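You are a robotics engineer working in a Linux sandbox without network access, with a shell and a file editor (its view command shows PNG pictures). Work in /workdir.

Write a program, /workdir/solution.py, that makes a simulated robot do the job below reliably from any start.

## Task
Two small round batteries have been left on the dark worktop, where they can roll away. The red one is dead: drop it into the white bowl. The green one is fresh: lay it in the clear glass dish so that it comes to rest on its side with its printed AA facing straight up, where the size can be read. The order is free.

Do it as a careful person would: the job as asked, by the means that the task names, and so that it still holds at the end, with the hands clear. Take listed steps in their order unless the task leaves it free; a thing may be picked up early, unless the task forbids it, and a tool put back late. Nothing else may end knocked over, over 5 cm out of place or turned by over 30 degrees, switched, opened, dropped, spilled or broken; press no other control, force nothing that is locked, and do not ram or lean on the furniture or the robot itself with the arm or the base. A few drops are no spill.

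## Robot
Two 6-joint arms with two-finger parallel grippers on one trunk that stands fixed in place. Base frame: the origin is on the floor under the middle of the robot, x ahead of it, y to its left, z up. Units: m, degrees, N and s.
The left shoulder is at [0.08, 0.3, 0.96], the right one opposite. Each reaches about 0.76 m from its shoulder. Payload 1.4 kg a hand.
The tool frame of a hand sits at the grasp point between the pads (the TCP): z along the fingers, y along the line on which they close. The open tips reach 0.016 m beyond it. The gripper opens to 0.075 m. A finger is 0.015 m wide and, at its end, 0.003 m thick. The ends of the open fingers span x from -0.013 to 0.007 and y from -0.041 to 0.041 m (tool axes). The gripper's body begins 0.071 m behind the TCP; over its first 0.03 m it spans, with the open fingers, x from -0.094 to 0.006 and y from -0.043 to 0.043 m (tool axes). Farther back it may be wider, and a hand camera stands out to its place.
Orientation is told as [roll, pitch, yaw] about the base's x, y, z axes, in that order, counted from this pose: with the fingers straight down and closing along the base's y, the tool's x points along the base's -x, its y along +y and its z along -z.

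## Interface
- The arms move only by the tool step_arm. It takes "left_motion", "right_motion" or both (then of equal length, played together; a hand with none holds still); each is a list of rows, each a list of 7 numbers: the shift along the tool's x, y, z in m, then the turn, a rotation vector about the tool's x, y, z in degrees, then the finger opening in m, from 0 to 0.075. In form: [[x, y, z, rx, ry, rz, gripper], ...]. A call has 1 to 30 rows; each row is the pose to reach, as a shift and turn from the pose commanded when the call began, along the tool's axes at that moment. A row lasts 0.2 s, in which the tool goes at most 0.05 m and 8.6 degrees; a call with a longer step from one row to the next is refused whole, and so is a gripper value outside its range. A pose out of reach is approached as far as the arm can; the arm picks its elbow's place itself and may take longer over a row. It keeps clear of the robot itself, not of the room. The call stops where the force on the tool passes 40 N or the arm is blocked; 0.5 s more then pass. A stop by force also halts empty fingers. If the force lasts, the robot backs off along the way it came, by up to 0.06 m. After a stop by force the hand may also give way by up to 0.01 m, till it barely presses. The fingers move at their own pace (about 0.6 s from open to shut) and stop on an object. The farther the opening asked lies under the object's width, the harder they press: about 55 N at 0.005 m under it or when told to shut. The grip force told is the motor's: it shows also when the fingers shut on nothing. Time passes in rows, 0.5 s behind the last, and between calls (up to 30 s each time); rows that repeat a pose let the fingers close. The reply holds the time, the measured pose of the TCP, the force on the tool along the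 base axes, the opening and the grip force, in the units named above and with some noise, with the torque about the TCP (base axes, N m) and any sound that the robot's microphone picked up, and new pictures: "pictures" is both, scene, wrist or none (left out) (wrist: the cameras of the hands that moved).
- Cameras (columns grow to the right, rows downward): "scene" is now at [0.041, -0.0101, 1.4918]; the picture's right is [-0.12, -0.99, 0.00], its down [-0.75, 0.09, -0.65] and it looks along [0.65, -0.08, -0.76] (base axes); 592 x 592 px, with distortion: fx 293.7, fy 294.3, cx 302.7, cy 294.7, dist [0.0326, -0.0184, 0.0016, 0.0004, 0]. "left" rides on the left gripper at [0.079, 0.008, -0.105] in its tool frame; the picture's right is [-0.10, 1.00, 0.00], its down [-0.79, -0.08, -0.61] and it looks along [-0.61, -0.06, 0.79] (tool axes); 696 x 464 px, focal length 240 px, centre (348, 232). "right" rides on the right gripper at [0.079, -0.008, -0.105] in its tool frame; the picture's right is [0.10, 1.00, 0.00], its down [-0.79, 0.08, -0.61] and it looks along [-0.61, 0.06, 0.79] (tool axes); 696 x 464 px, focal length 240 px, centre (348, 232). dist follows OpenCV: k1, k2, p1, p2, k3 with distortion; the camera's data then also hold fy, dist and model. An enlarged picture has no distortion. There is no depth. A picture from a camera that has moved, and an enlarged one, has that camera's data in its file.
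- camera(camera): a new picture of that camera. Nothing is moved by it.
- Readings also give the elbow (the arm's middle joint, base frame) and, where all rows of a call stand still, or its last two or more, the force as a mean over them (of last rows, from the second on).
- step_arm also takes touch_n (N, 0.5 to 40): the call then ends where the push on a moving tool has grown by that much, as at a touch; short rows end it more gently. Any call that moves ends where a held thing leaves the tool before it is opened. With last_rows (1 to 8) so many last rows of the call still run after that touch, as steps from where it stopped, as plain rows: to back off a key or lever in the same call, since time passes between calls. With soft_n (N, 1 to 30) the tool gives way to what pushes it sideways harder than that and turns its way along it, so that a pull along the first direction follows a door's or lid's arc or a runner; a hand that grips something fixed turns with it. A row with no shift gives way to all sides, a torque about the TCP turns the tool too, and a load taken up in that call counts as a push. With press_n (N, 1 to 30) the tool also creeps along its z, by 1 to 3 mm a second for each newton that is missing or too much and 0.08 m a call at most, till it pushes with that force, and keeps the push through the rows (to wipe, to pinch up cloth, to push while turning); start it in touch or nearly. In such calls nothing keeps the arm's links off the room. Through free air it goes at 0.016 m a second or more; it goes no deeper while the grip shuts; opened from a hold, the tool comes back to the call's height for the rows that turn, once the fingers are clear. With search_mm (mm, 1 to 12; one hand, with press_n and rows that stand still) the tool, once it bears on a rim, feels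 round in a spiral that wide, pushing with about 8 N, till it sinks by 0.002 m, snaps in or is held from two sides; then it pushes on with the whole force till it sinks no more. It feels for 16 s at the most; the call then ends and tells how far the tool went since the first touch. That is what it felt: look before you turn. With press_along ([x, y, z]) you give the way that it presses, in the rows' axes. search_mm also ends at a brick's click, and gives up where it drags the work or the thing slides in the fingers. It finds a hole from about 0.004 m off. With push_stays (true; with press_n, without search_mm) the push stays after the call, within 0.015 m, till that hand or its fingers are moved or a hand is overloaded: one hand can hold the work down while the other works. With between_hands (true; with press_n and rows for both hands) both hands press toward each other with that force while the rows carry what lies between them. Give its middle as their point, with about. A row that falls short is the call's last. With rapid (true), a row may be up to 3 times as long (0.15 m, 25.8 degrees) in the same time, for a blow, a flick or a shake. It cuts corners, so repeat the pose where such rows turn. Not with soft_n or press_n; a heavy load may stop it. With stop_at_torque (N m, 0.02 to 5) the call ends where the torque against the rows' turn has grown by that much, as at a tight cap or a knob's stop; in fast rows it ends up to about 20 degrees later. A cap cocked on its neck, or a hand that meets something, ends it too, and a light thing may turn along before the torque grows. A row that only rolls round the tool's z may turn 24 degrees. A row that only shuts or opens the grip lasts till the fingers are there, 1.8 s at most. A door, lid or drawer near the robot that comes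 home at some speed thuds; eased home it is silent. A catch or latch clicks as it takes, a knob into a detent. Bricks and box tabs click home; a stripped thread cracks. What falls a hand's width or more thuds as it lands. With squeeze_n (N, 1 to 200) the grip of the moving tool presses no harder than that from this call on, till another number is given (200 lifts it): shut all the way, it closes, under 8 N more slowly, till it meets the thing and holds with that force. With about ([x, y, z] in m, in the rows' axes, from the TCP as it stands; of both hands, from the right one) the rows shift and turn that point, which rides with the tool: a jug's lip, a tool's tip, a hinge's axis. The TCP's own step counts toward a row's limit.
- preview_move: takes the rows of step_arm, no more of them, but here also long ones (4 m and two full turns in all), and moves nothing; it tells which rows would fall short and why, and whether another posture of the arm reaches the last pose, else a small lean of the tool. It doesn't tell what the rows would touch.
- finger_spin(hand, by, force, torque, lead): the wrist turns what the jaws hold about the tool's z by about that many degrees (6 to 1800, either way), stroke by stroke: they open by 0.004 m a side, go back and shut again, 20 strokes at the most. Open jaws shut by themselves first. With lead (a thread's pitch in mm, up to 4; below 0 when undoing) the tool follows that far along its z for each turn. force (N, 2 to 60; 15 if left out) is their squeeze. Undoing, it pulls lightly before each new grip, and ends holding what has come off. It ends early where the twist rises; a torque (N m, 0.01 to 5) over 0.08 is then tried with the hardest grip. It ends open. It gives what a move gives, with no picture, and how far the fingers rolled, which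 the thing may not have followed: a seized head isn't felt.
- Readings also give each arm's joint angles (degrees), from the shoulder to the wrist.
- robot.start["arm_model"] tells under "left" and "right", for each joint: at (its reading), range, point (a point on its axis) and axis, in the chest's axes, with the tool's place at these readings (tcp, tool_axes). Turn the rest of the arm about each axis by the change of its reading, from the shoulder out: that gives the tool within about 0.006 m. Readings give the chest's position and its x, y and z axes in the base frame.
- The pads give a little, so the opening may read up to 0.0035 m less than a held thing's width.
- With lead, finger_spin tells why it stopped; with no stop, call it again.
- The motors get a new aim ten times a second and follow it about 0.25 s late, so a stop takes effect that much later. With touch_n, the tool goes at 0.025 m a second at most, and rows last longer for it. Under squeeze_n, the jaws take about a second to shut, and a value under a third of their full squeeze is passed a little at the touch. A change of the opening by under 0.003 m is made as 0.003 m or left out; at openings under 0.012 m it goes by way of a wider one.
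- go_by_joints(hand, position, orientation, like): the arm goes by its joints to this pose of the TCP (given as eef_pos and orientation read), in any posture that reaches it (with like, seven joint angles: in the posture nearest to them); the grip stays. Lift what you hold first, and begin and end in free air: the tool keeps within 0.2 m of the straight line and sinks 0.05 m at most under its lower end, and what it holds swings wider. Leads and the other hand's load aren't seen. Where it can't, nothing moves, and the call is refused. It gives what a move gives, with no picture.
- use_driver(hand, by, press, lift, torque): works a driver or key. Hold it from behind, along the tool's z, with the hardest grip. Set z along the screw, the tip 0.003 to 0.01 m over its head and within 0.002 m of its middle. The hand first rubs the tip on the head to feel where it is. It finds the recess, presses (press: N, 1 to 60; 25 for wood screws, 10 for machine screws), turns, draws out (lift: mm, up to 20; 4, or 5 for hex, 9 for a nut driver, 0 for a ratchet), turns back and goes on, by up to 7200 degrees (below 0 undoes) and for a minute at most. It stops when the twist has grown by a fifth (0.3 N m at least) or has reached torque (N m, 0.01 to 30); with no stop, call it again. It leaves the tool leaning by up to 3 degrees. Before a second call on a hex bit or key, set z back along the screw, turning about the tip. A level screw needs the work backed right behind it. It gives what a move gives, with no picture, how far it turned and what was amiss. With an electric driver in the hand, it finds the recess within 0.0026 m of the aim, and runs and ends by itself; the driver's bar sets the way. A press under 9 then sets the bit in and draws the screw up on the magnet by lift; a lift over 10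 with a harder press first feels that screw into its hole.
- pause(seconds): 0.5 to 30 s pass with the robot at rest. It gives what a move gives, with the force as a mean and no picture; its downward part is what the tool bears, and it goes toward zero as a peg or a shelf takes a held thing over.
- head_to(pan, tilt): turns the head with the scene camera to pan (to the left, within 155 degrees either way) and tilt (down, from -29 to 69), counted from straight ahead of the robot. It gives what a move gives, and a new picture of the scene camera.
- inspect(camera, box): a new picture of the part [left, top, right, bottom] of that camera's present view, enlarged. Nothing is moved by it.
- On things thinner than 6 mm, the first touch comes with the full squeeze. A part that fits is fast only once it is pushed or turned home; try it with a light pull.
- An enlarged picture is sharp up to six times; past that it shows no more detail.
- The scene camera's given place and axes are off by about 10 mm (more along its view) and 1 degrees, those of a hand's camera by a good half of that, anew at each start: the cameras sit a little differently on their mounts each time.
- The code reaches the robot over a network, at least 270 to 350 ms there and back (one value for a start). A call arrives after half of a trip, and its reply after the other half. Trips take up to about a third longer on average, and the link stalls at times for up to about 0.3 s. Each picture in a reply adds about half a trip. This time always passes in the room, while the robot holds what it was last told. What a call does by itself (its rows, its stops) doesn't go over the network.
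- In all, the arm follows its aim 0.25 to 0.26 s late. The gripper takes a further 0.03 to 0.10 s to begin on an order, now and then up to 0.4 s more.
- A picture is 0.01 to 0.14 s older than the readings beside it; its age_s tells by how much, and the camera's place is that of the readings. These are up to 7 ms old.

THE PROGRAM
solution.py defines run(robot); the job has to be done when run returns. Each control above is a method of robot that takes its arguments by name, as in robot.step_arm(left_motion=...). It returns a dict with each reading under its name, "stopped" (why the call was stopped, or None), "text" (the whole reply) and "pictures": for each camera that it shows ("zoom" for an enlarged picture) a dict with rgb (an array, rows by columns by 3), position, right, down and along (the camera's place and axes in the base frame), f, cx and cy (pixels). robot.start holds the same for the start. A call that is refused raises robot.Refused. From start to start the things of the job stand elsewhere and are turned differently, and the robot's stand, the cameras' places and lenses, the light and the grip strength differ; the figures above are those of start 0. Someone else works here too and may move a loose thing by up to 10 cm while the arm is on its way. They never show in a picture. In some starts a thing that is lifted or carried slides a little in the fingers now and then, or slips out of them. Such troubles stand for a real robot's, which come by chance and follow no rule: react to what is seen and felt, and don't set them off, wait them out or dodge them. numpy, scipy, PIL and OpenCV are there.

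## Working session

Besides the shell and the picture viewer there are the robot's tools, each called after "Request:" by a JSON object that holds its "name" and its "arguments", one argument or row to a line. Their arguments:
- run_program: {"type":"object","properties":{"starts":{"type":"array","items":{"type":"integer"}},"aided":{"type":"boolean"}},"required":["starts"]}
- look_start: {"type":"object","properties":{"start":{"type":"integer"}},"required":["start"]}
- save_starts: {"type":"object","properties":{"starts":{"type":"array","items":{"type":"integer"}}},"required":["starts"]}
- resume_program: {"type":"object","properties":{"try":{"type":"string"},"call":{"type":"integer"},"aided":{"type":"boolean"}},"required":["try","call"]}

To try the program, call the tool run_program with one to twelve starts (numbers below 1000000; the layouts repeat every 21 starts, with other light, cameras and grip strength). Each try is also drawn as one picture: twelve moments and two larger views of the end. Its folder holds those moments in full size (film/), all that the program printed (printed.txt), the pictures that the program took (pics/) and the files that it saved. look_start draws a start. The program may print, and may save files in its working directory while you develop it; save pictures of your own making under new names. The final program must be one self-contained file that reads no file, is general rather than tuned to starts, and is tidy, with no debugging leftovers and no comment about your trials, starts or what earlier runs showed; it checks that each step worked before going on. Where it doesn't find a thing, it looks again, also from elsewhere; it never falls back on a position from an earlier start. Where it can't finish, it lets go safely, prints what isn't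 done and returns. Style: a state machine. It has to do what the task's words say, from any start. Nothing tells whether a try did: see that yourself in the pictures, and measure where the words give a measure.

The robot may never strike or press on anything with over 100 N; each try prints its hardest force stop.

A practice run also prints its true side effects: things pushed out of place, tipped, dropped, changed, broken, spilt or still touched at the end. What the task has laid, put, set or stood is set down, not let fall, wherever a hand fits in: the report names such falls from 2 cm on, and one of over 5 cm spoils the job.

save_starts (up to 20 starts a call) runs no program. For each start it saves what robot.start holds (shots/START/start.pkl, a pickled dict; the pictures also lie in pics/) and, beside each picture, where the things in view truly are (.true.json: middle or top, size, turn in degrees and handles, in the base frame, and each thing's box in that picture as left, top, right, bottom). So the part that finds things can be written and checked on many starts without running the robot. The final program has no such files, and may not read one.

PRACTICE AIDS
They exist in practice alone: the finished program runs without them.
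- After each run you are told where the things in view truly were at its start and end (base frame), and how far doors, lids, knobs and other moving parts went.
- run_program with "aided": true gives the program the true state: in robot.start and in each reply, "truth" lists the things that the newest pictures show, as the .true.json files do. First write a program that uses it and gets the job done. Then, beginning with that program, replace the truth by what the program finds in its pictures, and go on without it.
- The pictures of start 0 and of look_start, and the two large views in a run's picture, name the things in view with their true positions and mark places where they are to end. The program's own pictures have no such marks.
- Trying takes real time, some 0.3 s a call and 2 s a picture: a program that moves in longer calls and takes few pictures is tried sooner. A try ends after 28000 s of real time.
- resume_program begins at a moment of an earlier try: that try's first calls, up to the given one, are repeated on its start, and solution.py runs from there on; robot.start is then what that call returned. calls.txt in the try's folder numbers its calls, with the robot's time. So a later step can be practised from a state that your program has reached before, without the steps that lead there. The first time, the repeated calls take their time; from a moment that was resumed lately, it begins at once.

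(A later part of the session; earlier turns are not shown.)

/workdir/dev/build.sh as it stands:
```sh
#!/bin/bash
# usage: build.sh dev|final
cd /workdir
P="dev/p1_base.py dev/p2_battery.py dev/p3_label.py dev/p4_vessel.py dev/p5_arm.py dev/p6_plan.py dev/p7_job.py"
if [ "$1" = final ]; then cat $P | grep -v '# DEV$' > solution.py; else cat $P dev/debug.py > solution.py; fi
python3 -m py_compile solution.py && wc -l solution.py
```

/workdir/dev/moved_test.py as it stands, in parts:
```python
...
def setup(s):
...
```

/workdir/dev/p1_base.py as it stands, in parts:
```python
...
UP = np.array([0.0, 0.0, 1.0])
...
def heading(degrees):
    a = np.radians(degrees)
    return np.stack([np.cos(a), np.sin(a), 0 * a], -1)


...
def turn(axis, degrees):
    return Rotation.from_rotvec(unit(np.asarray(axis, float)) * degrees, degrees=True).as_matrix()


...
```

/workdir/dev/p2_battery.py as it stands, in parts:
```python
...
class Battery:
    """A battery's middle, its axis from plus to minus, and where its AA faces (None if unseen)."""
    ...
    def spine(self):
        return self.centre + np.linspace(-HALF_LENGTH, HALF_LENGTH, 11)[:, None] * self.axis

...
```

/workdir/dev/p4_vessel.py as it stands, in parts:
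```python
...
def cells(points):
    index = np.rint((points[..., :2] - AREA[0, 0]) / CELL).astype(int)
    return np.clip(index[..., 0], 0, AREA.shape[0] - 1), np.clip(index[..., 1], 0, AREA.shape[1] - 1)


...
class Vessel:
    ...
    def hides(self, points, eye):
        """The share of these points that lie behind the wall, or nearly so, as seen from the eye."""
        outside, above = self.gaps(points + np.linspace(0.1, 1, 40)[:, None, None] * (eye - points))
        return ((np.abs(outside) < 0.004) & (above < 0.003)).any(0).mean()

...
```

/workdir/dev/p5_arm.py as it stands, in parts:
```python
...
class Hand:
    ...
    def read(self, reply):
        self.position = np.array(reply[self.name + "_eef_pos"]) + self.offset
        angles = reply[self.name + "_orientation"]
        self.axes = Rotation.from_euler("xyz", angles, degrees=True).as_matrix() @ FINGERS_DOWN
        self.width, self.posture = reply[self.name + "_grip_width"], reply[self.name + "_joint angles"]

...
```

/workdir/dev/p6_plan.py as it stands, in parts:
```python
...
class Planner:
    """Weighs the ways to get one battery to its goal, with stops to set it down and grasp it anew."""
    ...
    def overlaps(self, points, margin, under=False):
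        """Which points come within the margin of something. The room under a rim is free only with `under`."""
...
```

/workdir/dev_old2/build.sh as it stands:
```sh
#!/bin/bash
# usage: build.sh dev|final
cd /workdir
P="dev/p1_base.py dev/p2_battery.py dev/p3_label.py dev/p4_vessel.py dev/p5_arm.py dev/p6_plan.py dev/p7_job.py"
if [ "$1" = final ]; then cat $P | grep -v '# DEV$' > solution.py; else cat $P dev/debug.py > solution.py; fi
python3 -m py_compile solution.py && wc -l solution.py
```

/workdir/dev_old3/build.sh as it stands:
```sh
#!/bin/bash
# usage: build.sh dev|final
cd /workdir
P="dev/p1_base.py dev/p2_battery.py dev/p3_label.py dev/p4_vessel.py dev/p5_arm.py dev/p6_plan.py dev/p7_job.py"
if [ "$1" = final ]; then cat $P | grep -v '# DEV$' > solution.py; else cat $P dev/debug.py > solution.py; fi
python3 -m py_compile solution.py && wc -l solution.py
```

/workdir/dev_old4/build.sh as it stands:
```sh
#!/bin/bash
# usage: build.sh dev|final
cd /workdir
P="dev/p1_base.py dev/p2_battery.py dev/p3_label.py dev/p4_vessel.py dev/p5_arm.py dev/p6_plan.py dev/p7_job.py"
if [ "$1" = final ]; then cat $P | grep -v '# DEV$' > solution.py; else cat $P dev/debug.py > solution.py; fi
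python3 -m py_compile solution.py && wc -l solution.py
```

View /workdir/pics/a.png

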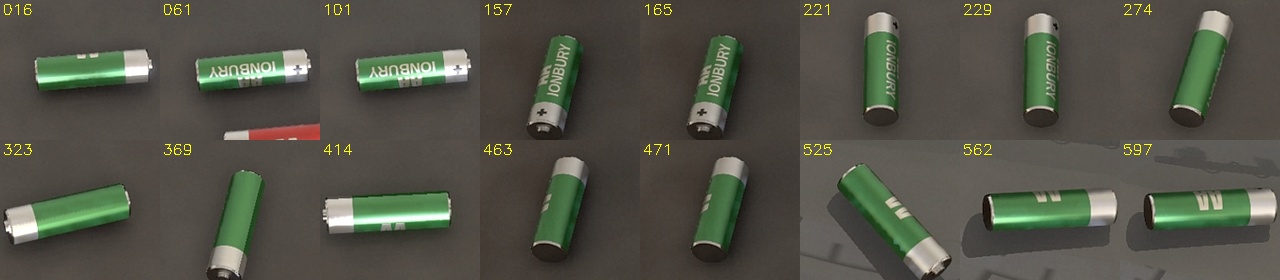

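```bash
cd /workdir; cat dev/cover_test.py; cat dev/util.py; ls shots | wc -l
```

```text
import sys,time
src=open('/workdir/dev/moved_test.py').read().split('def one')[0]
exec(src)
def show(m): return m and (type(m).__name__[0], m.hand.name[0], *[round(float(v), 3) for v in list(vars(m).values())[1:]])
def one(s):
    hands,sc,hv=setup(s); out=[]; n=0; rng=np.random.default_rng(s)
    for c in ('red','green'):
        b=sc.batteries[c]
        if b is None: continue
        pl=Planner(sc,hands,c); H=sc.heights(c); D=ndimage.distance_transform_edt(H<0)*CELL
        done=0
        for it in range(60):
            ax=heading(rng.uniform(0,360)); m=Battery(b.centre+rng.uniform(0.03,0.1)*heading(rng.uniform(0,360)),ax,turn(ax,43)@UP)
            if pl.overlaps(m.spine()+0.003*UP,0.008,True).any() or sc.inland[cells(m.centre)]<0.02: continue
            n+=1
            if D[cells(m.spine())].min()>0.012 or done>=3: continue
            done+=1; t0=time.time()
            mv=pl.best_move(m,[]); aw=min([x for _,x in pl.grasps(m)],default=np.inf)
            v=min(sc.vessels.values(),key=lambda v:np.linalg.norm(m.centre[:2]-v.centre)); rel=np.r_[m.centre[:2]-v.centre,0]
            out.append(f"{s} {c} {np.round(m.centre[:2],2)} {v.name[:5]} r={np.linalg.norm(rel):.3f} at {bearing(rel):.0f} skew {wrap(2*(bearing(ax)-bearing(rel)))/2:.0f} awk {aw:.1f} {show(mv)}")
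    return n,out
if __name__=='__main__':
    N=0
    for n,out in Pool(2).imap(one,range(21)):
        N+=n
        for l in out: print(l,flush=True)
    print(N)
import pickle,glob,sys,os,json
sys.path.insert(0,'/workdir/dev')
from mont import mont
np.set_printoptions(precision=4,suppress=True,linewidth=200)
def draw(view,pts,col=(0,255,255),im=None,g=0.7):
    if im is None: im=(255*(view.rgb[...,::-1]/255.)**g).astype(np.uint8).copy()
    for u in view.project(pts).reshape(-1,2):
        if view.shows(u): cv2.circle(im,(int(round(u[0]*8)),int(round(u[1]*8))),8,col,-1,cv2.LINE_AA,3)
    return im
def picview(path):
    d=json.load(open(path[:-4]+'.json')); d['rgb']=cv2.imread(path)[...,::-1]; return View(d)
21
```

```bash
cd /workdir; cat > dev/hidden_test.py <<'E'
import sys,time
src=open('/workdir/dev/moved_test.py').read().split('def one')[0]
exec(src)
def one(s):
    hands,sc,hv=setup(s); rng=np.random.default_rng(s); res=[]
    for c in ('red','green'):
        b=sc.batteries[c]
        if b is None: continue
        pl=Planner(sc,hands,c); n=hid=0
        for it in range(1500):
            ax=turn(UP,rng.uniform(-30,30))@b.axis; m=Battery(b.centre+rng.uniform(0.04,0.1)*heading(rng.uniform(0,360)),ax,UP)
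            if pl.overlaps(m.spine()+0.003*UP,0.008,True).any() or sc.inland[cells(m.centre)]<0.02: continue
            n+=1; hid+= sc.vessels['red'].hides(m.spine(),hv.position)>0.25
        res.append((c,round(float(np.linalg.norm(b.centre[:2]-sc.vessels['red'].centre)),3),round(hid/n,3)))
    return s,res
if __name__=='__main__':
    R=Pool(4).map(one,range(21))
    for r in R: print(r)
    for c in ('red','green'): print(c,np.mean([x[2] for _,r in R for x in r if x[0]==c]))
E
sed -n 1,30p dev/moved_test.py; sed -i 's/v.centre=v.find(\([a-z]*\))/v.find(\1)/' dev/moved_test.py; python3 dev/hidden_test.py 2>&1 | tail -25
```

```text
import sys
exec(open('/workdir/solution.py').read()); exec(open('/workdir/dev/util.py').read())
from multiprocessing import Pool
class R: pass
VERBOSE=False
def setup(s):
    st=pickle.load(open(f'/workdir/shots/{s}/start.pkl','rb')); r=R(); r.start=st
    T=json.load(open(glob.glob(f'/workdir/shots/{s}/pics/*scene*.true.json')[0])); T=T if isinstance(T,list) else T['things']
    run=glob.glob(f'/workdir/runs/01[89]_start{210+s}')[0]
    hv=picview(sorted(glob.glob(run+'/pics/*_scene.png'))[1])
    hands=[Hand(r,n) for n in SIDE]; sc=Scene(); v=View(st['pictures']['scene'])
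    h=Head(None); h.whole=hv; h.calibrate(sc.vessels.values())
    bare,sc.inland=bare_worktop(hv)
    for ve in sc.vessels.values(): ve.centre=ve.find(hv)
    zooms=sorted(glob.glob(run+'/pics/*_zoom.png'))
    for c in ('red','green'):
        places=[hv.on_level(np.argwhere(b).mean(0)[::-1],WORKTOP+RADIUS) for b in colour_blobs(hv,c,1)]
        places=[p for p in places if abs(p[1])<0.3 and p[0]<0.7 and sc.inland[cells(p)]>0]
        best=None
        for t in T:
            if t['name']=='aa battery':
                for p in places[:4]:
                    d=np.linalg.norm(p[:2]-t['centre'][:2])
                    if best is None or d<best[0]: best=(d,p,t)
        if best and best[0]<0.04:
            ax=heading(best[2]['yaw']); sc.batteries[c]=Battery(best[1],ax,turn(ax,43)@UP)
    sc.map_clutter(hv,bare)
    return hands,sc,hv
def one(s):
    hands,sc,hv=setup(s); out=[]
    result = (True, func(*args, **kwds))
                    ~~~~^^^^^^^^^^^^^^^
    return list(map(*args))
  File "/workdir/dev/hidden_test.py", line 5, in one
    hands,sc,hv=setup(s); rng=np.random.default_rng(s); res=[]
                ~~~~~^^^
  File "<string>", line 27, in setup
  File "<string>", line 776, in map_clutter
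  File "<string>", line 391, in rim
ValueError: operands could not be broadcast together with shapes (2,) (24,3) 
"""

The above exception was the direct cause of the following exception:

Traceback (most recent call last):
  File "/workdir/dev/hidden_test.py", line 17, in <module>
    R=Pool(4).map(one,range(21))
ValueError: operands could not be broadcast together with shapes (2,) (24,3) 
```

```bash
cd /workdir; sed -i 's/ve.centre=ve.find(hv)/ve.find(hv)/' dev/moved_test.py; python3 dev/hidden_test.py 2>&1 | tail -25
```

```text
(0, [('red', 0.256, np.float64(0.0)), ('green', 0.3, np.float64(0.0))])
(1, [('red', 0.294, np.float64(0.0)), ('green', 0.33, np.float64(0.0))])
(2, [('red', 0.175, np.float64(0.0)), ('green', 0.288, np.float64(0.0))])
(3, [('red', 0.167, np.float64(0.011)), ('green', 0.23, np.float64(0.0))])
(4, [('red', 0.158, np.float64(0.0)), ('green', 0.167, np.float64(0.0))])
(5, [('red', 0.141, np.float64(0.068)), ('green', 0.194, np.float64(0.011))])
(6, [('red', 0.178, np.float64(0.024)), ('green', 0.19, np.float64(0.0))])
(7, [('red', 0.209, np.float64(0.0)), ('green', 0.23, np.float64(0.0))])
(8, [('red', 0.146, np.float64(0.028)), ('green', 0.188, np.float64(0.009))])
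(9, [('red', 0.226, np.float64(0.0)), ('green', 0.197, np.float64(0.0))])
(10, [('red', 0.151, np.float64(0.0)), ('green', 0.199, np.float64(0.0))])
(11, [('red', 0.188, np.float64(0.014)), ('green', 0.185, np.float64(0.008))])
(12, [('red', 0.243, np.float64(0.0)), ('green', 0.12, np.float64(0.0))])
(13, [('red', 0.312, np.float64(0.0)), ('green', 0.277, np.float64(0.0))])
(14, [('red', 0.211, np.float64(0.0)), ('green', 0.213, np.float64(0.0))])
(15, [('red', 0.222, np.float64(0.0)), ('green', 0.31, np.float64(0.0))])
(16, [('red', 0.213, np.float64(0.0)), ('green', 0.25, np.float64(0.0))])
(17, [('red', 0.246, np.float64(0.0)), ('green', 0.187, np.float64(0.0))])
(18, [('red', 0.14, np.float64(0.001)), ('green', 0.232, np.float64(0.0))])
(19, [('red', 0.154, np.float64(0.003)), ('green', 0.262, np.float64(0.0))])
(20, [('red', 0.267, np.float64(0.0)), ('green', 0.308, np.float64(0.0))])
red 0.007095238095238096
green 0.0013333333333333333
```

```bash
cd /workdir; dev/build.sh final; awk 'length>120' solution.py; grep -n "DEV\|VERBOSE\|note(\|report(\|show(\|traceback\|sys\." solution.py; python3 -m pyflakes solution.py 2>&1 | head; cp solution.py /tmp/final_v6.py
```

```text
1501 solution.py
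python3.13: No module named pyflakes
```

Request:
{"name": "run_program", "arguments": {
  "starts": [600,601,602,603,604,605,606,607,608,609,610,611]
}}

```text
start 600: the program ran to its end; ended at 621 s after 303 calls; force stops 0; side effects: none; picture: runs/034_start600/film.png
truly, at the start (base frame, m): aa battery middle [0.469, 0.098, 0.912], turned 15.0 degrees; glass dish top [0.488, -0.306, 0.91], turned -58.0 degrees; aa battery middle [0.476, -0.018, 0.912], turned -145.0 degrees; bowl top [0.47, 0.221, 0.912], turned 28.0 degrees; white breakfast bowl middle [0.47, 0.221, 0.936], turned 28.0 degrees; coffee tally sheet middle [0.51, -0.475, 0.905], its own corners [[0.371, -0.375, 0.905], [0.379, -0.585, 0.905], [0.649, -0.575, 0.905], [0.641, -0.365, 0.906]], 100% lying open; red onion middle [0.447, -0.667, 0.963], turned -50.0 degrees; glass dish middle [0.488, -0.306, 0.928], turned -58.0 degrees; red onion middle [0.414, -0.712, 0.947], turned 155.0 degrees; pen middle [0.528, -0.449, 0.909], turned -165.0 degrees; red onion middle [0.413, -0.759, 0.986], turned -152.0 degrees; red onion middle [0.475, -0.708, 0.938], turned -7.0 degrees; yellow onion middle [0.514, -0.669, 0.946], turned -81.0 degrees; red onion middle [0.476, -0.744, 0.985], turned 141.0 degrees; yellow onion middle [0.392, -0.79, 0.939], turned -176.0 degrees; red onion middle [0.448, -0.759, 0.937], turned -118.0 degrees
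truly, at the end (base frame, m): aa battery middle [0.491, -0.312, 0.917], turned 88.0 degrees; glass dish top [0.488, -0.306, 0.91], turned -58.0 degrees; aa battery middle [0.471, 0.227, 0.919], turned -105.0 degrees; bowl top [0.47, 0.221, 0.912], turned 28.0 degrees; red onion middle [0.447, -0.667, 0.963], turned -50.0 degrees; coffee tally sheet middle [0.51, -0.475, 0.905], its own corners [[0.371, -0.375, 0.905], [0.379, -0.585, 0.905], [0.649, -0.575, 0.905], [0.641, -0.365, 0.906]], 100% lying open; pen middle [0.528, -0.449, 0.909], turned -165.0 degrees; glass dish middle [0.488, -0.306, 0.928], turned -58.0 degrees; red onion middle [0.414, -0.712, 0.947], turned 155.0 degrees; red onion middle [0.413, -0.759, 0.986], turned -152.0 degrees; yellow onion middle [0.514, -0.669, 0.946], turned -81.0 degrees; oven temperature dial middle [0.319, 0.63, 0.805], turned to -0.0 degrees (shut 0.0, open 260.0); red onion middle [0.475, -0.708, 0.938], turned -7.0 degrees; red onion middle [0.476, -0.744, 0.985], turned 141.0 degrees; white breakfast bowl middle [0.47, 0.221, 0.936], turned 28.0 degrees; yellow onion middle [0.392, -0.79, 0.939], turned -176.0 degrees
truly, parts that move: oven temperature dial turns from 0 (shut) to 260 (open) degrees: -0 at the start, -0 to -0 on the way, -0 at the end; pod chamber lid turns from 0 (shut) to 85 (open) degrees: -0 at the start, -0 to -0 on the way, -0 at the end; small cup key slides from 0 (shut) to 3 (open) mm: -0 at the start, -0 to -0 on the way, -0 at the end; cutlery drawer slides from 0 (shut) to 440 (open) mm: 0 at the start, 0 to 0 on the way, 0 at the end; large cup key slides from 0 (shut) to 3 (open) mm: -0 at the start, -0 to -0 on the way, -0 at the end

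start 601: the program ran to its end; ended at 271 s after 129 calls; force stops 0; side effects: none; picture: runs/034_start601/film.png
truly, at the start (base frame, m): aa battery middle [0.561, 0.032, 0.912], turned -107.0 degrees; glass dish top [0.381, -0.219, 0.91], turned 135.0 degrees; aa battery middle [0.514, -0.022, 0.912], turned -20.0 degrees; bowl top [0.435, 0.271, 0.912], turned -33.0 degrees; white breakfast bowl middle [0.435, 0.271, 0.936], turned -33.0 degrees; glass dish middle [0.381, -0.219, 0.928], turned 135.0 degrees; coffee tally sheet middle [0.51, -0.475, 0.905], its own corners [[0.371, -0.375, 0.905], [0.379, -0.585, 0.905], [0.649, -0.575, 0.905], [0.641, -0.365, 0.906]], 100% lying open; red onion middle [0.447, -0.667, 0.963], turned -50.0 degrees; pen middle [0.528, -0.449, 0.909], turned -165.0 degrees; red onion middle [0.414, -0.712, 0.947], turned 155.0 degrees; red onion middle [0.413, -0.759, 0.986], turned -152.0 degrees; yellow onion middle [0.514, -0.669, 0.946], turned -81.0 degrees; red onion middle [0.475, -0.708, 0.938], turned -7.0 degrees; red onion middle [0.476, -0.744, 0.985], turned 141.0 degrees; yellow onion middle [0.392, -0.79, 0.939], turned -176.0 degrees; red onion middle [0.448, -0.759, 0.937], turned -118.0 degrees
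truly, at the end (base frame, m): aa battery middle [0.383, -0.213, 0.917], turned -92.0 degrees; glass dish top [0.381, -0.219, 0.91], turned 135.0 degrees; aa battery middle [0.429, 0.275, 0.919], turned 5.0 degrees; bowl top [0.435, 0.271, 0.912], turned -33.0 degrees; white breakfast bowl middle [0.435, 0.271, 0.936], turned -33.0 degrees; coffee tally sheet middle [0.51, -0.475, 0.905], its own corners [[0.371, -0.375, 0.905], [0.379, -0.585, 0.905], [0.649, -0.575, 0.905], [0.641, -0.365, 0.906]], 100% lying open; red onion middle [0.447, -0.667, 0.963], turned -50.0 degrees; glass dish middle [0.381, -0.219, 0.928], turned 135.0 degrees; pen middle [0.528, -0.449, 0.909], turned -165.0 degrees; red onion middle [0.414, -0.712, 0.947], turned 155.0 degrees; oven temperature dial middle [0.319, 0.63, 0.805], turned to -0.0 degrees (shut 0.0, open 260.0); yellow onion middle [0.514, -0.669, 0.946], turned -81.0 degrees; red onion middle [0.476, -0.744, 0.985], turned 141.0 degrees; red onion middle [0.448, -0.759, 0.937], turned -118.0 degrees; yellow onion middle [0.392, -0.79, 0.939], turned -176.0 degrees; red onion middle [0.54, -0.739, 0.986], turned -103.0 degrees
truly, parts that move: oven temperature dial turns from 0 (shut) to 260 (open) degrees: -0 at the start, -0 to -0 on the way, -0 at the end; pod chamber lid turns from 0 (shut) to 85 (open) degrees: -0 at the start, -0 to -0 on the way, -0 at the end; small cup key slides from 0 (shut) to 3 (open) mm: -0 at the start, -0 to -0 on the way, -0 at the end; cutlery drawer slides from 0 (shut) to 440 (open) mm: 0 at the start, 0 to 0 on the way, 0 at the end

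start 602: the program ran to its end; ended at 412 s after 207 calls; force stops 0; side effects: none; picture: runs/034_start602/film.png
truly, at the start (base frame, m): aa battery middle [0.517, -0.068, 0.912], turned -45.0 degrees; glass dish top [0.602, -0.292, 0.91], turned -7.0 degrees; aa battery middle [0.588, -0.081, 0.912], turned 18.0 degrees; bowl top [0.572, 0.135, 0.912], turned -82.0 degrees; glass dish middle [0.602, -0.292, 0.928], turned -7.0 degrees; white breakfast bowl middle [0.572, 0.135, 0.936], turned -82.0 degrees; oven temperature dial middle [0.469, 0.53, 0.805], turned to -0.0 degrees (shut 0.0, open 260.0); pen middle [0.678, -0.549, 0.909], turned -165.0 degrees; coffee tally sheet middle [0.66, -0.575, 0.905], its own corners [[0.521, -0.475, 0.905], [0.529, -0.685, 0.905], [0.799, -0.675, 0.905], [0.791, -0.465, 0.906]], 100% lying open; mild coffee pod middle [0.767, -0.212, 0.922], turned 176.0 degrees; cutlery drawer middle [0.718, -0.115, 0.792], slid to 0.0 (shut 0.0, open 0.44); mild coffee pod middle [0.766, -0.157, 0.922], turned 178.0 degrees; drip grid middle [0.823, -0.375, 0.925], turned -90.0 degrees; long coffee pod middle [0.824, -0.212, 0.922], turned 178.0 degrees
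truly, at the end (base frame, m): aa battery middle [0.628, -0.284, 0.917], turned -90.0 degrees; glass dish top [0.602, -0.292, 0.91], turned -7.0 degrees; aa battery middle [0.578, 0.133, 0.919], turned 78.0 degrees; bowl top [0.572, 0.135, 0.912], turned -82.0 degrees; oven temperature dial middle [0.469, 0.53, 0.805], turned to -0.0 degrees (shut 0.0, open 260.0); glass dish middle [0.602, -0.292, 0.928], turned -7.0 degrees; coffee tally sheet middle [0.66, -0.575, 0.905], its own corners [[0.521, -0.475, 0.905], [0.529, -0.685, 0.905], [0.799, -0.675, 0.905], [0.791, -0.465, 0.906]], 100% lying open
truly, parts that move: oven temperature dial turns from 0 (shut) to 260 (open) degrees: -0 at the start, -0 to -0 on the way, -0 at the end; cutlery drawer slides from 0 (shut) to 440 (open) mm: 0 at the start, 0 to 0 on the way, 0 at the end; pod chamber lid turns from 0 (shut) to 85 (open) degrees: -0 at the start, -0 to -0 on the way, -0 at the end; pan drawer slides from 0 (shut) to 440 (open) mm: 0 at the start, 0 to 0 on the way, 0 at the end

start 603: the program ran to its end; ended at 347 s after 169 calls; force stops 0; side effects: none; picture: runs/034_start603/film.png
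truly, at the start (base frame, m): aa battery middle [0.563, -0.008, 0.912], turned -83.0 degrees; glass dish top [0.635, -0.268, 0.91], turned -22.0 degrees; aa battery middle [0.501, 0.075, 0.912], turned 142.0 degrees; bowl top [0.539, 0.29, 0.912], turned -139.0 degrees; white breakfast bowl middle [0.539, 0.29, 0.936], turned -139.0 degrees; glass dish middle [0.635, -0.268, 0.928], turned -22.0 degrees; coffee tally sheet middle [0.66, -0.475, 0.905], its own corners [[0.521, -0.375, 0.905], [0.529, -0.585, 0.905], [0.799, -0.575, 0.905], [0.791, -0.365, 0.906]], 100% lying open; pen middle [0.678, -0.449, 0.909], turned -165.0 degrees; oven temperature dial middle [0.469, 0.63, 0.805], turned to -0.0 degrees (shut 0.0, open 260.0); mild coffee pod middle [0.767, -0.112, 0.922], turned 176.0 degrees; red onion middle [0.597, -0.667, 0.963], turned -50.0 degrees; drip grid middle [0.823, -0.275, 0.925], turned -90.0 degrees; cutlery drawer middle [0.718, -0.015, 0.792], slid to 0.0 (shut 0.0, open 0.44); mild coffee pod middle [0.766, -0.057, 0.922], turned 178.0 degrees
truly, at the end (base frame, m): aa battery middle [0.634, -0.264, 0.917], turned -90.0 degrees; glass dish top [0.635, -0.268, 0.91], turned -22.0 degrees; aa battery middle [0.532, 0.286, 0.919], turned 179.0 degrees; bowl top [0.539, 0.29, 0.912], turned -139.0 degrees; white breakfast bowl middle [0.539, 0.29, 0.936], turned -139.0 degrees; oven temperature dial middle [0.469, 0.63, 0.805], turned to -0.0 degrees (shut 0.0, open 260.0); red onion middle [0.597, -0.667, 0.963], turned -50.0 degrees; red onion middle [0.564, -0.712, 0.947], turned 155.0 degrees; red onion middle [0.563, -0.759, 0.986], turned -152.0 degrees; coffee tally sheet middle [0.66, -0.475, 0.905], its own corners [[0.521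, -0.375, 0.905], [0.529, -0.585, 0.905], [0.799, -0.575, 0.905], [0.791, -0.365, 0.906]], 100% lying open
truly, parts that move: oven temperature dial turns from 0 (shut) to 260 (open) degrees: -0 at the start, -0 to -0 on the way, -0 at the end; cutlery drawer slides from 0 (shut) to 440 (open) mm: 0 at the start, 0 to 0 on the way, 0 at the end; pod chamber lid turns from 0 (shut) to 85 (open) degrees: -0 at the start, -0 to -0 on the way, -0 at the end; pan drawer slides from 0 (shut) to 440 (open) mm: 0 at the start, 0 to 0 on the way, 0 at the end

start 604: the program ran to its end; ended at 285 s after 138 calls; force stops 0; side effects: none; picture: runs/034_start604/film.png
truly, at the start (base frame, m): aa battery middle [0.472, 0.042, 0.912], turned 75.0 degrees; glass dish top [0.435, -0.188, 0.91], turned 122.0 degrees; aa battery middle [0.539, 0.082, 0.912], turned -51.0 degrees; bowl top [0.545, 0.287, 0.912], turned -41.0 degrees; glass dish middle [0.435, -0.188, 0.928], turned 122.0 degrees; white breakfast bowl middle [0.545, 0.287, 0.936], turned -41.0 degrees; coffee tally sheet middle [0.56, -0.425, 0.905], its own corners [[0.421, -0.325, 0.905], [0.429, -0.535, 0.905], [0.699, -0.525, 0.905], [0.691, -0.315, 0.906]], 100% lying open; pen middle [0.578, -0.399, 0.909], turned -165.0 degrees; red onion middle [0.497, -0.617, 0.963], turned -50.0 degrees; red onion middle [0.464, -0.662, 0.947], turned 155.0 degrees; yellow onion middle [0.564, -0.619, 0.946], turned -81.0 degrees; red onion middle [0.525, -0.658, 0.938], turned -7.0 degrees; snack bar middle [0.445, -0.62, 0.629], turned -88.0 degrees; red onion middle [0.463, -0.709, 0.986], turned -152.0 degrees; oven temperature dial middle [0.369, 0.68, 0.805], turned to -0.0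 degrees (shut 0.0, open 260.0); red onion middle [0.498, -0.709, 0.937], turned -118.0 degrees
truly, at the end (base frame, m): aa battery middle [0.436, -0.196, 0.917], turned 85.0 degrees; glass dish top [0.435, -0.188, 0.91], turned 122.0 degrees; aa battery middle [0.547, 0.283, 0.919], turned -3.0 degrees; bowl top [0.545, 0.287, 0.912], turned -40.0 degrees; red onion middle [0.497, -0.617, 0.963], turned -50.0 degrees; red onion middle [0.464, -0.662, 0.947], turned 155.0 degrees; red onion middle [0.463, -0.709, 0.986], turned -152.0 degrees; yellow onion middle [0.442, -0.74, 0.939], turned -176.0 degrees; red onion middle [0.526, -0.694, 0.985], turned 141.0 degrees; red onion middle [0.525, -0.658, 0.938], turned -7.0 degrees; white breakfast bowl middle [0.545, 0.287, 0.936], turned -40.0 degrees; red onion middle [0.498, -0.709, 0.937], turned -118.0 degrees; yellow onion middle [0.564, -0.619, 0.946], turned -81.0 degrees; coffee tally sheet middle [0.56, -0.425, 0.905], its own corners [[0.421, -0.325, 0.905], [0.429, -0.535, 0.905], [0.699, -0.525, 0.905], [0.691, -0.315, 0.906]], 100% lying open; red onion middle [0.413, -0.789, 0.947], turned -106.0 degrees; red onion middle [0.494, -0.755, 0.967], turned -17.0 degrees
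truly, parts that move: oven temperature dial turns from 0 (shut) to 260 (open) degrees: -0 at the start, -0 to -0 on the way, -0 at the end; pod chamber lid turns from 0 (shut) to 85 (open) degrees: -0 at the start, -0 to -0 on the way, -0 at the end; large cup key slides from 0 (shut) to 3 (open) mm: -0 at the start, -0 to -0 on the way, -0 at the end; cutlery drawer slides from 0 (shut) to 440 (open) mm: 0 at the start, 0 to 0 on the way, 0 at the end; small cup key slides from 0 (shut) to 3 (open) mm: -0 at the start, -0 to -0 on the way, -0 at the end; pan drawer slides from 0 (shut) to 440 (open) mm: 0 at the start, 0 to 0 on the way, 0 at the end

start 605: the program ran to its end; ended at 750 s after 358 calls; force stops 0; side effects: none; picture: runs/034_start605/film.png
truly, at the start (base frame, m): aa battery middle [0.439, 0.028, 0.912], turned 15.0 degrees; glass dish top [0.545, -0.272, 0.91], turned 78.0 degrees; aa battery middle [0.484, -0.034, 0.912], turned -164.0 degrees; bowl top [0.503, 0.21, 0.912], turned -10.0 degrees; white breakfast bowl middle [0.503, 0.21, 0.936], turned -10.0 degrees; glass dish middle [0.545, -0.272, 0.928], turned 78.0 degrees; coffee tally sheet middle [0.56, -0.475, 0.905], its own corners [[0.421, -0.375, 0.905], [0.429, -0.585, 0.905], [0.699, -0.575, 0.905], [0.691, -0.365, 0.906]], 100% lying open; pen middle [0.578, -0.449, 0.909], turned -165.0 degrees; oven temperature dial middle [0.369, 0.63, 0.805], turned to -0.0 degrees (shut 0.0, open 260.0); mild coffee pod middle [0.667, -0.112, 0.922], turned 176.0 degrees; drip grid middle [0.723, -0.275, 0.925], turned -90.0 degrees; red onion middle [0.497, -0.667, 0.963], turned -50.0 degrees; cutlery drawer middle [0.618, -0.015, 0.792], slid to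 0.0 (shut 0.0, open 0.44); mild coffee pod middle [0.666, -0.057, 0.922], turned 178.0 degrees; red onion middle [0.464, -0.712, 0.947], turned 155.0 degrees
truly, at the end (base frame, m): aa battery middle [0.569, -0.257, 0.917], turned 89.0 degrees; glass dish top [0.545, -0.272, 0.91], turned 78.0 degrees; aa battery middle [0.51, 0.207, 0.919], turned -102.0 degrees; bowl top [0.503, 0.21, 0.912], turned -10.0 degrees; coffee tally sheet middle [0.56, -0.475, 0.905], its own corners [[0.421, -0.375, 0.905], [0.429, -0.585, 0.905], [0.699, -0.575, 0.905], [0.691, -0.365, 0.906]], 100% lying open; red onion middle [0.497, -0.667, 0.963], turned -50.0 degrees; pen middle [0.578, -0.449, 0.909], turned -165.0 degrees; glass dish middle [0.545, -0.272, 0.928], turned 78.0 degrees; red onion middle [0.464, -0.712, 0.947], turned 155.0 degrees; white breakfast bowl middle [0.503, 0.21, 0.936], turned -10.0 degrees; oven temperature dial middle [0.369, 0.63, 0.805], turned to -0.0 degrees (shut 0.0, open 260.0); yellow onion middle [0.564, -0.669, 0.946], turned -81.0 degrees; red onion middle [0.525, -0.708, 0.938], turned -7.0 degrees; red onion middle [0.526, -0.744, 0.985], turned 141.0 degrees; yellow onion middle [0.442, -0.79, 0.939], turned -176.0 degrees; red onion middle [0.498, -0.759, 0.937], turned -118.0 degrees
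truly, parts that move: oven temperature dial turns from 0 (shut) to 260 (open) degrees: -0 at the start, -0 to -0 on the way, -0 at the end; cutlery drawer slides from 0 (shut) to 440 (open) mm: 0 at the start, 0 to 0 on the way, 0 at the end; pod chamber lid turns from 0 (shut) to 85 (open) degrees: -0 at the start, -0 to -0 on the way, -0 at the end; small cup key slides from 0 (shut) to 3 (open) mm: -0 at the start, -0 to -0 on the way, -0 at the end; pan drawer slides from 0 (shut) to 440 (open) mm: 0 at the start, 0 to 0 on the way, 0 at the end; large cup key slides from 0 (shut) to 3 (open) mm: -0 at the start, -0 to -0 on the way, -0 at the end

start 606: the program ran to its end; ended at 365 s after 167 calls; force stops 0; side effects: none; picture: runs/034_start606/film.png
truly, at the start (base frame, m): aa battery middle [0.48, -0.027, 0.912], turned 83.0 degrees; glass dish top [0.549, -0.277, 0.91], turned -21.0 degrees; aa battery middle [0.519, 0.071, 0.912], turned -131.0 degrees; bowl top [0.539, 0.203, 0.912], turned 159.0 degrees; glass dish middle [0.549, -0.277, 0.928], turned -21.0 degrees; white breakfast bowl middle [0.539, 0.203, 0.936], turned 159.0 degrees; coffee tally sheet middle [0.56, -0.475, 0.905], its own corners [[0.421, -0.375, 0.905], [0.429, -0.585, 0.905], [0.699, -0.575, 0.905], [0.691, -0.365, 0.906]], 100% lying open; pen middle [0.578, -0.449, 0.909], turned -165.0 degrees; oven temperature dial middle [0.369, 0.63, 0.805], turned to -0.0 degrees (shut 0.0, open 260.0); mild coffee pod middle [0.667, -0.112, 0.922], turned 176.0 degrees; red onion middle [0.497, -0.667, 0.963], turned -50.0 degrees; drip grid middle [0.723, -0.275, 0.925], turned -90.0 degrees; cutlery drawer middle [0.618, -0.015, 0.792], slid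 to 0.0 (shut 0.0, open 0.44); mild coffee pod middle [0.666, -0.057, 0.922], turned 178.0 degrees; red onion middle [0.464, -0.712, 0.947], turned 155.0 degrees
truly, at the end (base frame, m): aa battery middle [0.568, -0.268, 0.917], turned -90.0 degrees; glass dish top [0.549, -0.277, 0.91], turned -22.0 degrees; aa battery middle [0.54, 0.18, 0.919], turned -180.0 degrees; bowl top [0.539, 0.203, 0.912], turned 159.0 degrees; red onion middle [0.497, -0.667, 0.963], turned -50.0 degrees; red onion middle [0.464, -0.712, 0.947], turned 155.0 degrees; coffee tally sheet middle [0.56, -0.475, 0.905], its own corners [[0.421, -0.375, 0.905], [0.429, -0.585, 0.905], [0.699, -0.575, 0.905], [0.691, -0.365, 0.906]], 100% lying open; pen middle [0.578, -0.449, 0.909], turned -165.0 degrees; red onion middle [0.463, -0.759, 0.986], turned -152.0 degrees; oven temperature dial middle [0.369, 0.63, 0.805], turned to -0.0 degrees (shut 0.0, open 260.0); glass dish middle [0.549, -0.277, 0.928], turned -22.0 degrees; red onion middle [0.525, -0.708, 0.938], turned -7.0 degrees; yellow onion middle [0.564, -0.669, 0.946], turned -81.0 degrees; red onion middle [0.526, -0.744, 0.985], turned 141.0 degrees; yellow onion middle [0.442, -0.79, 0.939], turned -176.0 degrees; white breakfast bowl middle [0.539, 0.203, 0.936], turned 159.0 degrees
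truly, parts that move: oven temperature dial turns from 0 (shut) to 260 (open) degrees: -0 at the start, -0 to -0 on the way, -0 at the end; cutlery drawer slides from 0 (shut) to 440 (open) mm: 0 at the start, 0 to 0 on the way, 0 at the end; pod chamber lid turns from 0 (shut) to 85 (open) degrees: -0 at the start, -0 to -0 on the way, -0 at the end; small cup key slides from 0 (shut) to 3 (open) mm: -0 at the start, -0 to -0 on the way, -0 at the end; pan drawer slides from 0 (shut) to 440 (open) mm: 0 at the start, 0 to 0 on the way, 0 at the end; large cup key slides from 0 (shut) to 3 (open) mm: -0 at the start, -0 to -0 on the way, -0 at the end

start 607: the program ran to its end; ended at 295 s after 139 calls; force stops 0; side effects: none; picture: runs/034_start607/film.png
truly, at the start (base frame, m): aa battery middle [0.429, 0.061, 0.912], turned 172.0 degrees; glass dish top [0.467, -0.208, 0.91], turned 120.0 degrees; aa battery middle [0.567, 0.18, 0.912], turned 101.0 degrees; bowl top [0.48, 0.318, 0.912], turned 108.0 degrees; white breakfast bowl middle [0.48, 0.318, 0.936], turned 108.0 degrees; glass dish middle [0.467, -0.208, 0.928], turned 120.0 degrees; coffee tally sheet middle [0.56, -0.425, 0.905], its own corners [[0.421, -0.325, 0.905], [0.429, -0.535, 0.905], [0.699, -0.525, 0.905], [0.691, -0.315, 0.906]], 100% lying open; pen middle [0.578, -0.399, 0.909], turned -165.0 degrees; red onion middle [0.497, -0.617, 0.963], turned -50.0 degrees; yellow onion middle [0.564, -0.619, 0.946], turned -81.0 degrees; snack bar middle [0.445, -0.62, 0.629], turned -88.0 degrees; oven temperature dial middle [0.369, 0.68, 0.805], turned to -0.0 degrees (shut 0.0, open 260.0); snack bar middle [0.445, -0.619, 0.609], turned -90.0 degrees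; snack bar middle [0.487, -0.621, 0.629], turned -92.0 degrees; snack bar middle [0.446, -0.62, 0.589], turned -91.0 degrees; cutlery drawer middle [0.618, 0.035, 0.792], slid to 0.0 (shut 0.0, open 0.44)
truly, at the end (base frame, m): aa battery middle [0.466, -0.194, 0.917], turned -75.0 degrees; glass dish top [0.467, -0.208, 0.91], turned 120.0 degrees; aa battery middle [0.481, 0.318, 0.919], turned 91.0 degrees; bowl top [0.48, 0.318, 0.912], turned 108.0 degrees; white breakfast bowl middle [0.48, 0.318, 0.936], turned 108.0 degrees; red onion middle [0.497, -0.617, 0.963], turned -50.0 degrees; red onion middle [0.464, -0.662, 0.947], turned 155.0 degrees; glass dish middle [0.467, -0.208, 0.928], turned 120.0 degrees; coffee tally sheet middle [0.56, -0.425, 0.905], its own corners [[0.421, -0.325, 0.905], [0.429, -0.535, 0.905], [0.699, -0.525, 0.905], [0.691, -0.315, 0.906]], 100% lying open; red onion middle [0.463, -0.709, 0.986], turned -152.0 degrees; pen middle [0.578, -0.399, 0.909], turned -165.0 degrees; red onion middle [0.525, -0.658, 0.938], turned -7.0 degrees; yellow onion middle [0.564, -0.619, 0.946], turned -81.0 degrees; red onion middle [0.526, -0.694, 0.985], turned 141.0 degrees; yellow onion middle [0.442, -0.74, 0.939], turned -176.0 degrees; oven temperature dial middle [0.369, 0.68, 0.805], turned to -0.0 degrees (shut 0.0, open 260.0)
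truly, parts that move: oven temperature dial turns from 0 (shut) to 260 (open) degrees: -0 at the start, -0 to -0 on the way, -0 at the end; cutlery drawer slides from 0 (shut) to 440 (open) mm: 0 at the start, 0 to 0 on the way, 0 at the end; pod chamber lid turns from 0 (shut) to 85 (open) degrees: -0 at the start, -0 to -0 on the way, -0 at the end; small cup key slides from 0 (shut) to 3 (open) mm: -0 at the start, -0 to -0 on the way, -0 at the end; pan drawer slides from 0 (shut) to 440 (open) mm: 0 at the start, 0 to 0 on the way, 0 at the end

start 608: the program ran to its end; ended at 298 s after 143 calls; force stops 0; side effects: none; picture: runs/034_start608/film.png
truly, at the start (base frame, m): aa battery middle [0.583, -0.062, 0.912], turned -151.0 degrees; glass dish top [0.439, -0.204, 0.91], turned 113.0 degrees; aa battery middle [0.515, -0.019, 0.912], turned -45.0 degrees; bowl top [0.537, 0.242, 0.912], turned -25.0 degrees; glass dish middle [0.439, -0.204, 0.928], turned 113.0 degrees; white breakfast bowl middle [0.537, 0.242, 0.936], turned -25.0 degrees; oven temperature dial middle [0.369, 0.58, 0.805], turned to -0.0 degrees (shut 0.0, open 260.0); coffee tally sheet middle [0.56, -0.525, 0.905], its own corners [[0.421, -0.425, 0.905], [0.429, -0.635, 0.905], [0.699, -0.625, 0.905], [0.691, -0.415, 0.906]], 100% lying open; pen middle [0.578, -0.499, 0.909], turned -165.0 degrees; red onion middle [0.497, -0.717, 0.963], turned -50.0 degrees; mild coffee pod middle [0.667, -0.162, 0.922], turned 176.0 degrees; drip grid middle [0.723, -0.325, 0.925], turned -90.0 degrees; yellow onion middle [0.564, -0.719, 0.946], turned -81.0 degrees
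truly, at the end (base frame, m): aa battery middle [0.436, -0.186, 0.917], turned -152.0 degrees; glass dish top [0.439, -0.204, 0.91], turned 113.0 degrees; aa battery middle [0.531, 0.239, 0.919], turned -2.0 degrees; bowl top [0.537, 0.242, 0.912], turned -25.0 degrees; coffee tally sheet middle [0.56, -0.525, 0.905], its own corners [[0.421, -0.425, 0.905], [0.429, -0.635, 0.905], [0.699, -0.625, 0.905], [0.691, -0.415, 0.906]], 100% lying open; glass dish middle [0.439, -0.204, 0.928], turned 113.0 degrees; pen middle [0.578, -0.499, 0.909], turned -165.0 degrees; oven temperature dial middle [0.369, 0.58, 0.805], turned to -0.0 degrees (shut 0.0, open 260.0); red onion middle [0.497, -0.717, 0.963], turned -50.0 degrees; white breakfast bowl middle [0.537, 0.242, 0.936], turned -25.0 degrees; red onion middle [0.464, -0.762, 0.947], turned 155.0 degrees; yellow onion middle [0.564, -0.719, 0.946], turned -81.0 degrees; red onion middle [0.525, -0.758, 0.938], turned -7.0 degrees; red onion middle [0.526, -0.794, 0.985], turned 141.0 degrees; yellow onion middle [0.442, -0.84, 0.939], turned -176.0 degrees
truly, parts that move: oven temperature dial turns from 0 (shut) to 260 (open) degrees: -0 at the start, -0 to -0 on the way, -0 at the end; pod chamber lid turns from 0 (shut) to 85 (open) degrees: -0 at the start, -0 to -0 on the way, -0 at the end; cutlery drawer slides from 0 (shut) to 440 (open) mm: 0 at the start, 0 to 0 on the way, 0 at the end; small cup key slides from 0 (shut) to 3 (open) mm: -0 at the start, -0 to -0 on the way, -0 at the end; large cup key slides from 0 (shut) to 3 (open) mm: -0 at the start, -0 to -0 on the way, -0 at the end; pan drawer slides from 0 (shut) to 440 (open) mm: 0 at the start, 0 to 0 on the way, 0 at the end

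start 609: the program ran to its end; ended at 485 s after 234 calls; force stops 0; side effects: none; picture: runs/034_start609/film.png
truly, at the start (base frame, m): aa battery middle [0.597, -0.011, 0.912], turned -85.0 degrees; glass dish top [0.539, -0.312, 0.91], turned 112.0 degrees; aa battery middle [0.443, 0.003, 0.912], turned -140.0 degrees; bowl top [0.485, 0.251, 0.912], turned -5.0 degrees; white breakfast bowl middle [0.485, 0.251, 0.936], turned -5.0 degrees; glass dish middle [0.539, -0.312, 0.928], turned 112.0 degrees; coffee tally sheet middle [0.56, -0.475, 0.905], its own corners [[0.421, -0.375, 0.905], [0.429, -0.585, 0.905], [0.699, -0.575, 0.905], [0.691, -0.365, 0.906]], 100% lying open; pen middle [0.578, -0.449, 0.909], turned -165.0 degrees; oven temperature dial middle [0.369, 0.63, 0.805], turned to -0.0 degrees (shut 0.0, open 260.0); mild coffee pod middle [0.667, -0.112, 0.922], turned 176.0 degrees; red onion middle [0.497, -0.667, 0.963], turned -50.0 degrees; drip grid middle [0.723, -0.275, 0.925], turned -90.0 degrees; cutlery drawer middle [0.618, -0.015, 0.792], slid to 0.0 (shut 0.0, open 0.44); mild coffee pod middle [0.666, -0.057, 0.922], turned 178.0 degrees; red onion middle [0.464, -0.712, 0.947], turned 155.0 degrees
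truly, at the end (base frame, m): aa battery middle [0.566, -0.304, 0.917], turned 89.0 degrees; glass dish top [0.539, -0.312, 0.91], turned 112.0 degrees; aa battery middle [0.483, 0.242, 0.919], turned -104.0 degrees; bowl top [0.485, 0.251, 0.912], turned -5.0 degrees; white breakfast bowl middle [0.485, 0.251, 0.936], turned -5.0 degrees; red onion middle [0.497, -0.667, 0.963], turned -50.0 degrees; coffee tally sheet middle [0.56, -0.475, 0.905], its own corners [[0.421, -0.375, 0.905], [0.429, -0.585, 0.905], [0.699, -0.575, 0.905], [0.691, -0.365, 0.906]], 100% lying open; red onion middle [0.464, -0.712, 0.947], turned 155.0 degrees; glass dish middle [0.539, -0.312, 0.928], turned 112.0 degrees; pen middle [0.578, -0.449, 0.909], turned -165.0 degrees; oven temperature dial middle [0.369, 0.63, 0.805], turned to -0.0 degrees (shut 0.0, open 260.0); red onion middle [0.463, -0.759, 0.986], turned -152.0 degrees; red onion middle [0.525, -0.708, 0.938], turned -7.0 degrees; yellow onion middle [0.564, -0.669, 0.946], turned -81.0 degrees; red onion middle [0.526, -0.744, 0.985], turned 141.0 degrees; yellow onion middle [0.442, -0.79, 0.939], turned -176.0 degrees
truly, parts that move: oven temperature dial turns from 0 (shut) to 260 (open) degrees: -0 at the start, -0 to -0 on the way, -0 at the end; cutlery drawer slides from 0 (shut) to 440 (open) mm: 0 at the start, 0 to 0 on the way, 0 at the end; pod chamber lid turns from 0 (shut) to 85 (open) degrees: -0 at the start, -0 to -0 on the way, -0 at the end; small cup key slides from 0 (shut) to 3 (open) mm: -0 at the start, -0 to -0 on the way, -0 at the end; pan drawer slides from 0 (shut) to 440 (open) mm: 0 at the start, 0 to 0 on the way, 0 at the end; large cup key slides from 0 (shut) to 3 (open) mm: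 -0 at the start, -0 to -0 on the way, -0 at the end

start 610: the program ran to its end; ended at 179 s after 80 calls; force stops 0; side effects: none; picture: runs/034_start610/film.png
truly, at the start (base frame, m): aa battery middle [0.506, -0.115, 0.912], turned -100.0 degrees; glass dish top [0.487, -0.312, 0.91], turned -150.0 degrees; aa battery middle [0.572, -0.066, 0.912], turned 132.0 degrees; bowl top [0.446, 0.198, 0.912], turned 147.0 degrees; glass dish middle [0.487, -0.312, 0.928], turned -150.0 degrees; oven temperature dial middle [0.369, 0.53, 0.805], turned to -0.0 degrees (shut 0.0, open 260.0); white breakfast bowl middle [0.446, 0.198, 0.936], turned 147.0 degrees; mild coffee pod middle [0.667, -0.212, 0.922], turned 176.0 degrees; cutlery drawer middle [0.618, -0.115, 0.792], slid to 0.0 (shut 0.0, open 0.44); pen middle [0.578, -0.549, 0.909], turned -165.0 degrees; coffee tally sheet middle [0.56, -0.575, 0.905], its own corners [[0.421, -0.475, 0.905], [0.429, -0.685, 0.905], [0.699, -0.675, 0.905], [0.691, -0.465, 0.906]], 100% lying open; mild coffee pod middle [0.666, -0.157, 0.922], turned 178.0 degrees; drip grid middle [0.723, -0.375, 0.925], turned -90.0 degrees; long coffee pod middle [0.724, -0.212, 0.922], turned 178.0 degrees; long coffee pod middle [0.725, -0.158, 0.922], turned -177.0 degrees
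truly, at the end (base frame, m): aa battery middle [0.487, -0.316, 0.917], turned -95.0 degrees; glass dish top [0.487, -0.312, 0.91], turned -150.0 degrees; aa battery middle [0.444, 0.2, 0.919], turned 171.0 degrees; bowl top [0.446, 0.198, 0.912], turned 147.0 degrees; glass dish middle [0.487, -0.312, 0.928], turned -150.0 degrees; oven temperature dial middle [0.369, 0.53, 0.805], turned to -0.0 degrees (shut 0.0, open 260.0); white breakfast bowl middle [0.446, 0.198, 0.936], turned 147.0 degrees; coffee tally sheet middle [0.56, -0.575, 0.905], its own corners [[0.421, -0.475, 0.905], [0.429, -0.685, 0.905], [0.699, -0.675, 0.905], [0.691, -0.465, 0.906]], 100% lying open; pen middle [0.578, -0.549, 0.909], turned -165.0 degrees; red onion middle [0.497, -0.767, 0.963], turned -50.0 degrees; red onion middle [0.464, -0.812, 0.947], turned 155.0 degrees; yellow onion middle [0.564, -0.769, 0.946], turned -81.0 degrees
truly, parts that move: oven temperature dial turns from 0 (shut) to 260 (open) degrees: -0 at the start, -0 to -0 on the way, -0 at the end; cutlery drawer slides from 0 (shut) to 440 (open) mm: 0 at the start, 0 to 0 on the way, 0 at the end; pod chamber lid turns from 0 (shut) to 85 (open) degrees: -0 at the start, -0 to -0 on the way, -0 at the end; small cup key slides from 0 (shut) to 3 (open) mm: -0 at the start, -0 to -0 on the way, -0 at the end; pan drawer slides from 0 (shut) to 440 (open) mm: 0 at the start, 0 to 0 on the way, 0 at the end; large cup key slides from 0 (shut) to 3 (open) mm: -0 at the start, -0 to -0 on the way, -0 at the end

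start 611: the program ran to its end; ended at 437 s after 195 calls; force stops 0; side effects: none; picture: runs/034_start611/film.png
truly, at the start (base frame, m): aa battery middle [0.412, 0.035, 0.912], turned -164.0 degrees; glass dish top [0.479, -0.196, 0.91], turned 81.0 degrees; aa battery middle [0.469, 0.132, 0.912], turned 50.0 degrees; bowl top [0.629, 0.217, 0.912], turned -96.0 degrees; glass dish middle [0.479, -0.196, 0.928], turned 81.0 degrees; coffee tally sheet middle [0.56, -0.425, 0.905], its own corners [[0.421, -0.325, 0.905], [0.429, -0.535, 0.905], [0.699, -0.525, 0.905], [0.691, -0.315, 0.906]], 100% lying open; pen middle [0.578, -0.399, 0.909], turned -165.0 degrees; white breakfast bowl middle [0.629, 0.217, 0.936], turned -96.0 degrees; red onion middle [0.497, -0.617, 0.963], turned -50.0 degrees; oven temperature dial middle [0.369, 0.68, 0.805], turned to -0.0 degrees (shut 0.0, open 260.0); red onion middle [0.464, -0.662, 0.947], turned 155.0 degrees; yellow onion middle [0.564, -0.619, 0.946], turned -81.0 degrees; cutlery drawer middle [0.618, 0.035, 0.792], slid to 0.0 (shut 0.0, open 0.44); red onion middle [0.525, -0.658, 0.938], turned -7.0 degrees; drip grid middle [0.723, -0.225, 0.925], turned -90.0 degrees; snack bar middle [0.445, -0.62, 0.629], turned -88.0 degrees
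truly, at the end (base frame, m): aa battery middle [0.483, -0.195, 0.917], turned -75.0 degrees; glass dish top [0.479, -0.196, 0.91], turned 81.0 degrees; aa battery middle [0.631, 0.206, 0.919], turned -10.0 degrees; bowl top [0.629, 0.217, 0.912], turned -96.0 degrees; red onion middle [0.497, -0.617, 0.963], turned -50.0 degrees; red onion middle [0.464, -0.662, 0.947], turned 155.0 degrees; coffee tally sheet middle [0.56, -0.425, 0.905], its own corners [[0.421, -0.325, 0.905], [0.429, -0.535, 0.905], [0.699, -0.525, 0.905], [0.691, -0.315, 0.906]], 100% lying open; red onion middle [0.463, -0.709, 0.986], turned -152.0 degrees; pen middle [0.578, -0.399, 0.909], turned -165.0 degrees; glass dish middle [0.479, -0.196, 0.928], turned 81.0 degrees; red onion middle [0.525, -0.658, 0.938], turned -7.0 degrees; yellow onion middle [0.564, -0.619, 0.946], turned -81.0 degrees; red onion middle [0.526, -0.694, 0.985], turned 141.0 degrees; yellow onion middle [0.442, -0.74, 0.939], turned -176.0 degrees; red onion middle [0.498, -0.709, 0.937], turned -118.0 degrees; oven temperature dial middle [0.369, 0.68, 0.805], turned to -0.0 degrees (shut 0.0, open 260.0)
truly, parts that move: oven temperature dial turns from 0 (shut) to 260 (open) degrees: -0 at the start, -0 to -0 on the way, -0 at the end; cutlery drawer slides from 0 (shut) to 440 (open) mm: 0 at the start, 0 to 0 on the way, 0 at the end; pod chamber lid turns from 0 (shut) to 85 (open) degrees: -0 at the start, -0 to -0 on the way, -0 at the end; large cup key slides from 0 (shut) to 3 (open) mm: -0 at the start, -0 to -0 on the way, -0 at the end; small cup key slides from 0 (shut) to 3 (open) mm: -0 at the start, -0 to -0 on the way, -0 at the end; pan drawer slides from 0 (shut) to 440 (open) mm: 0 at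 the start, 0 to 0 on the way, 0 at the end
```

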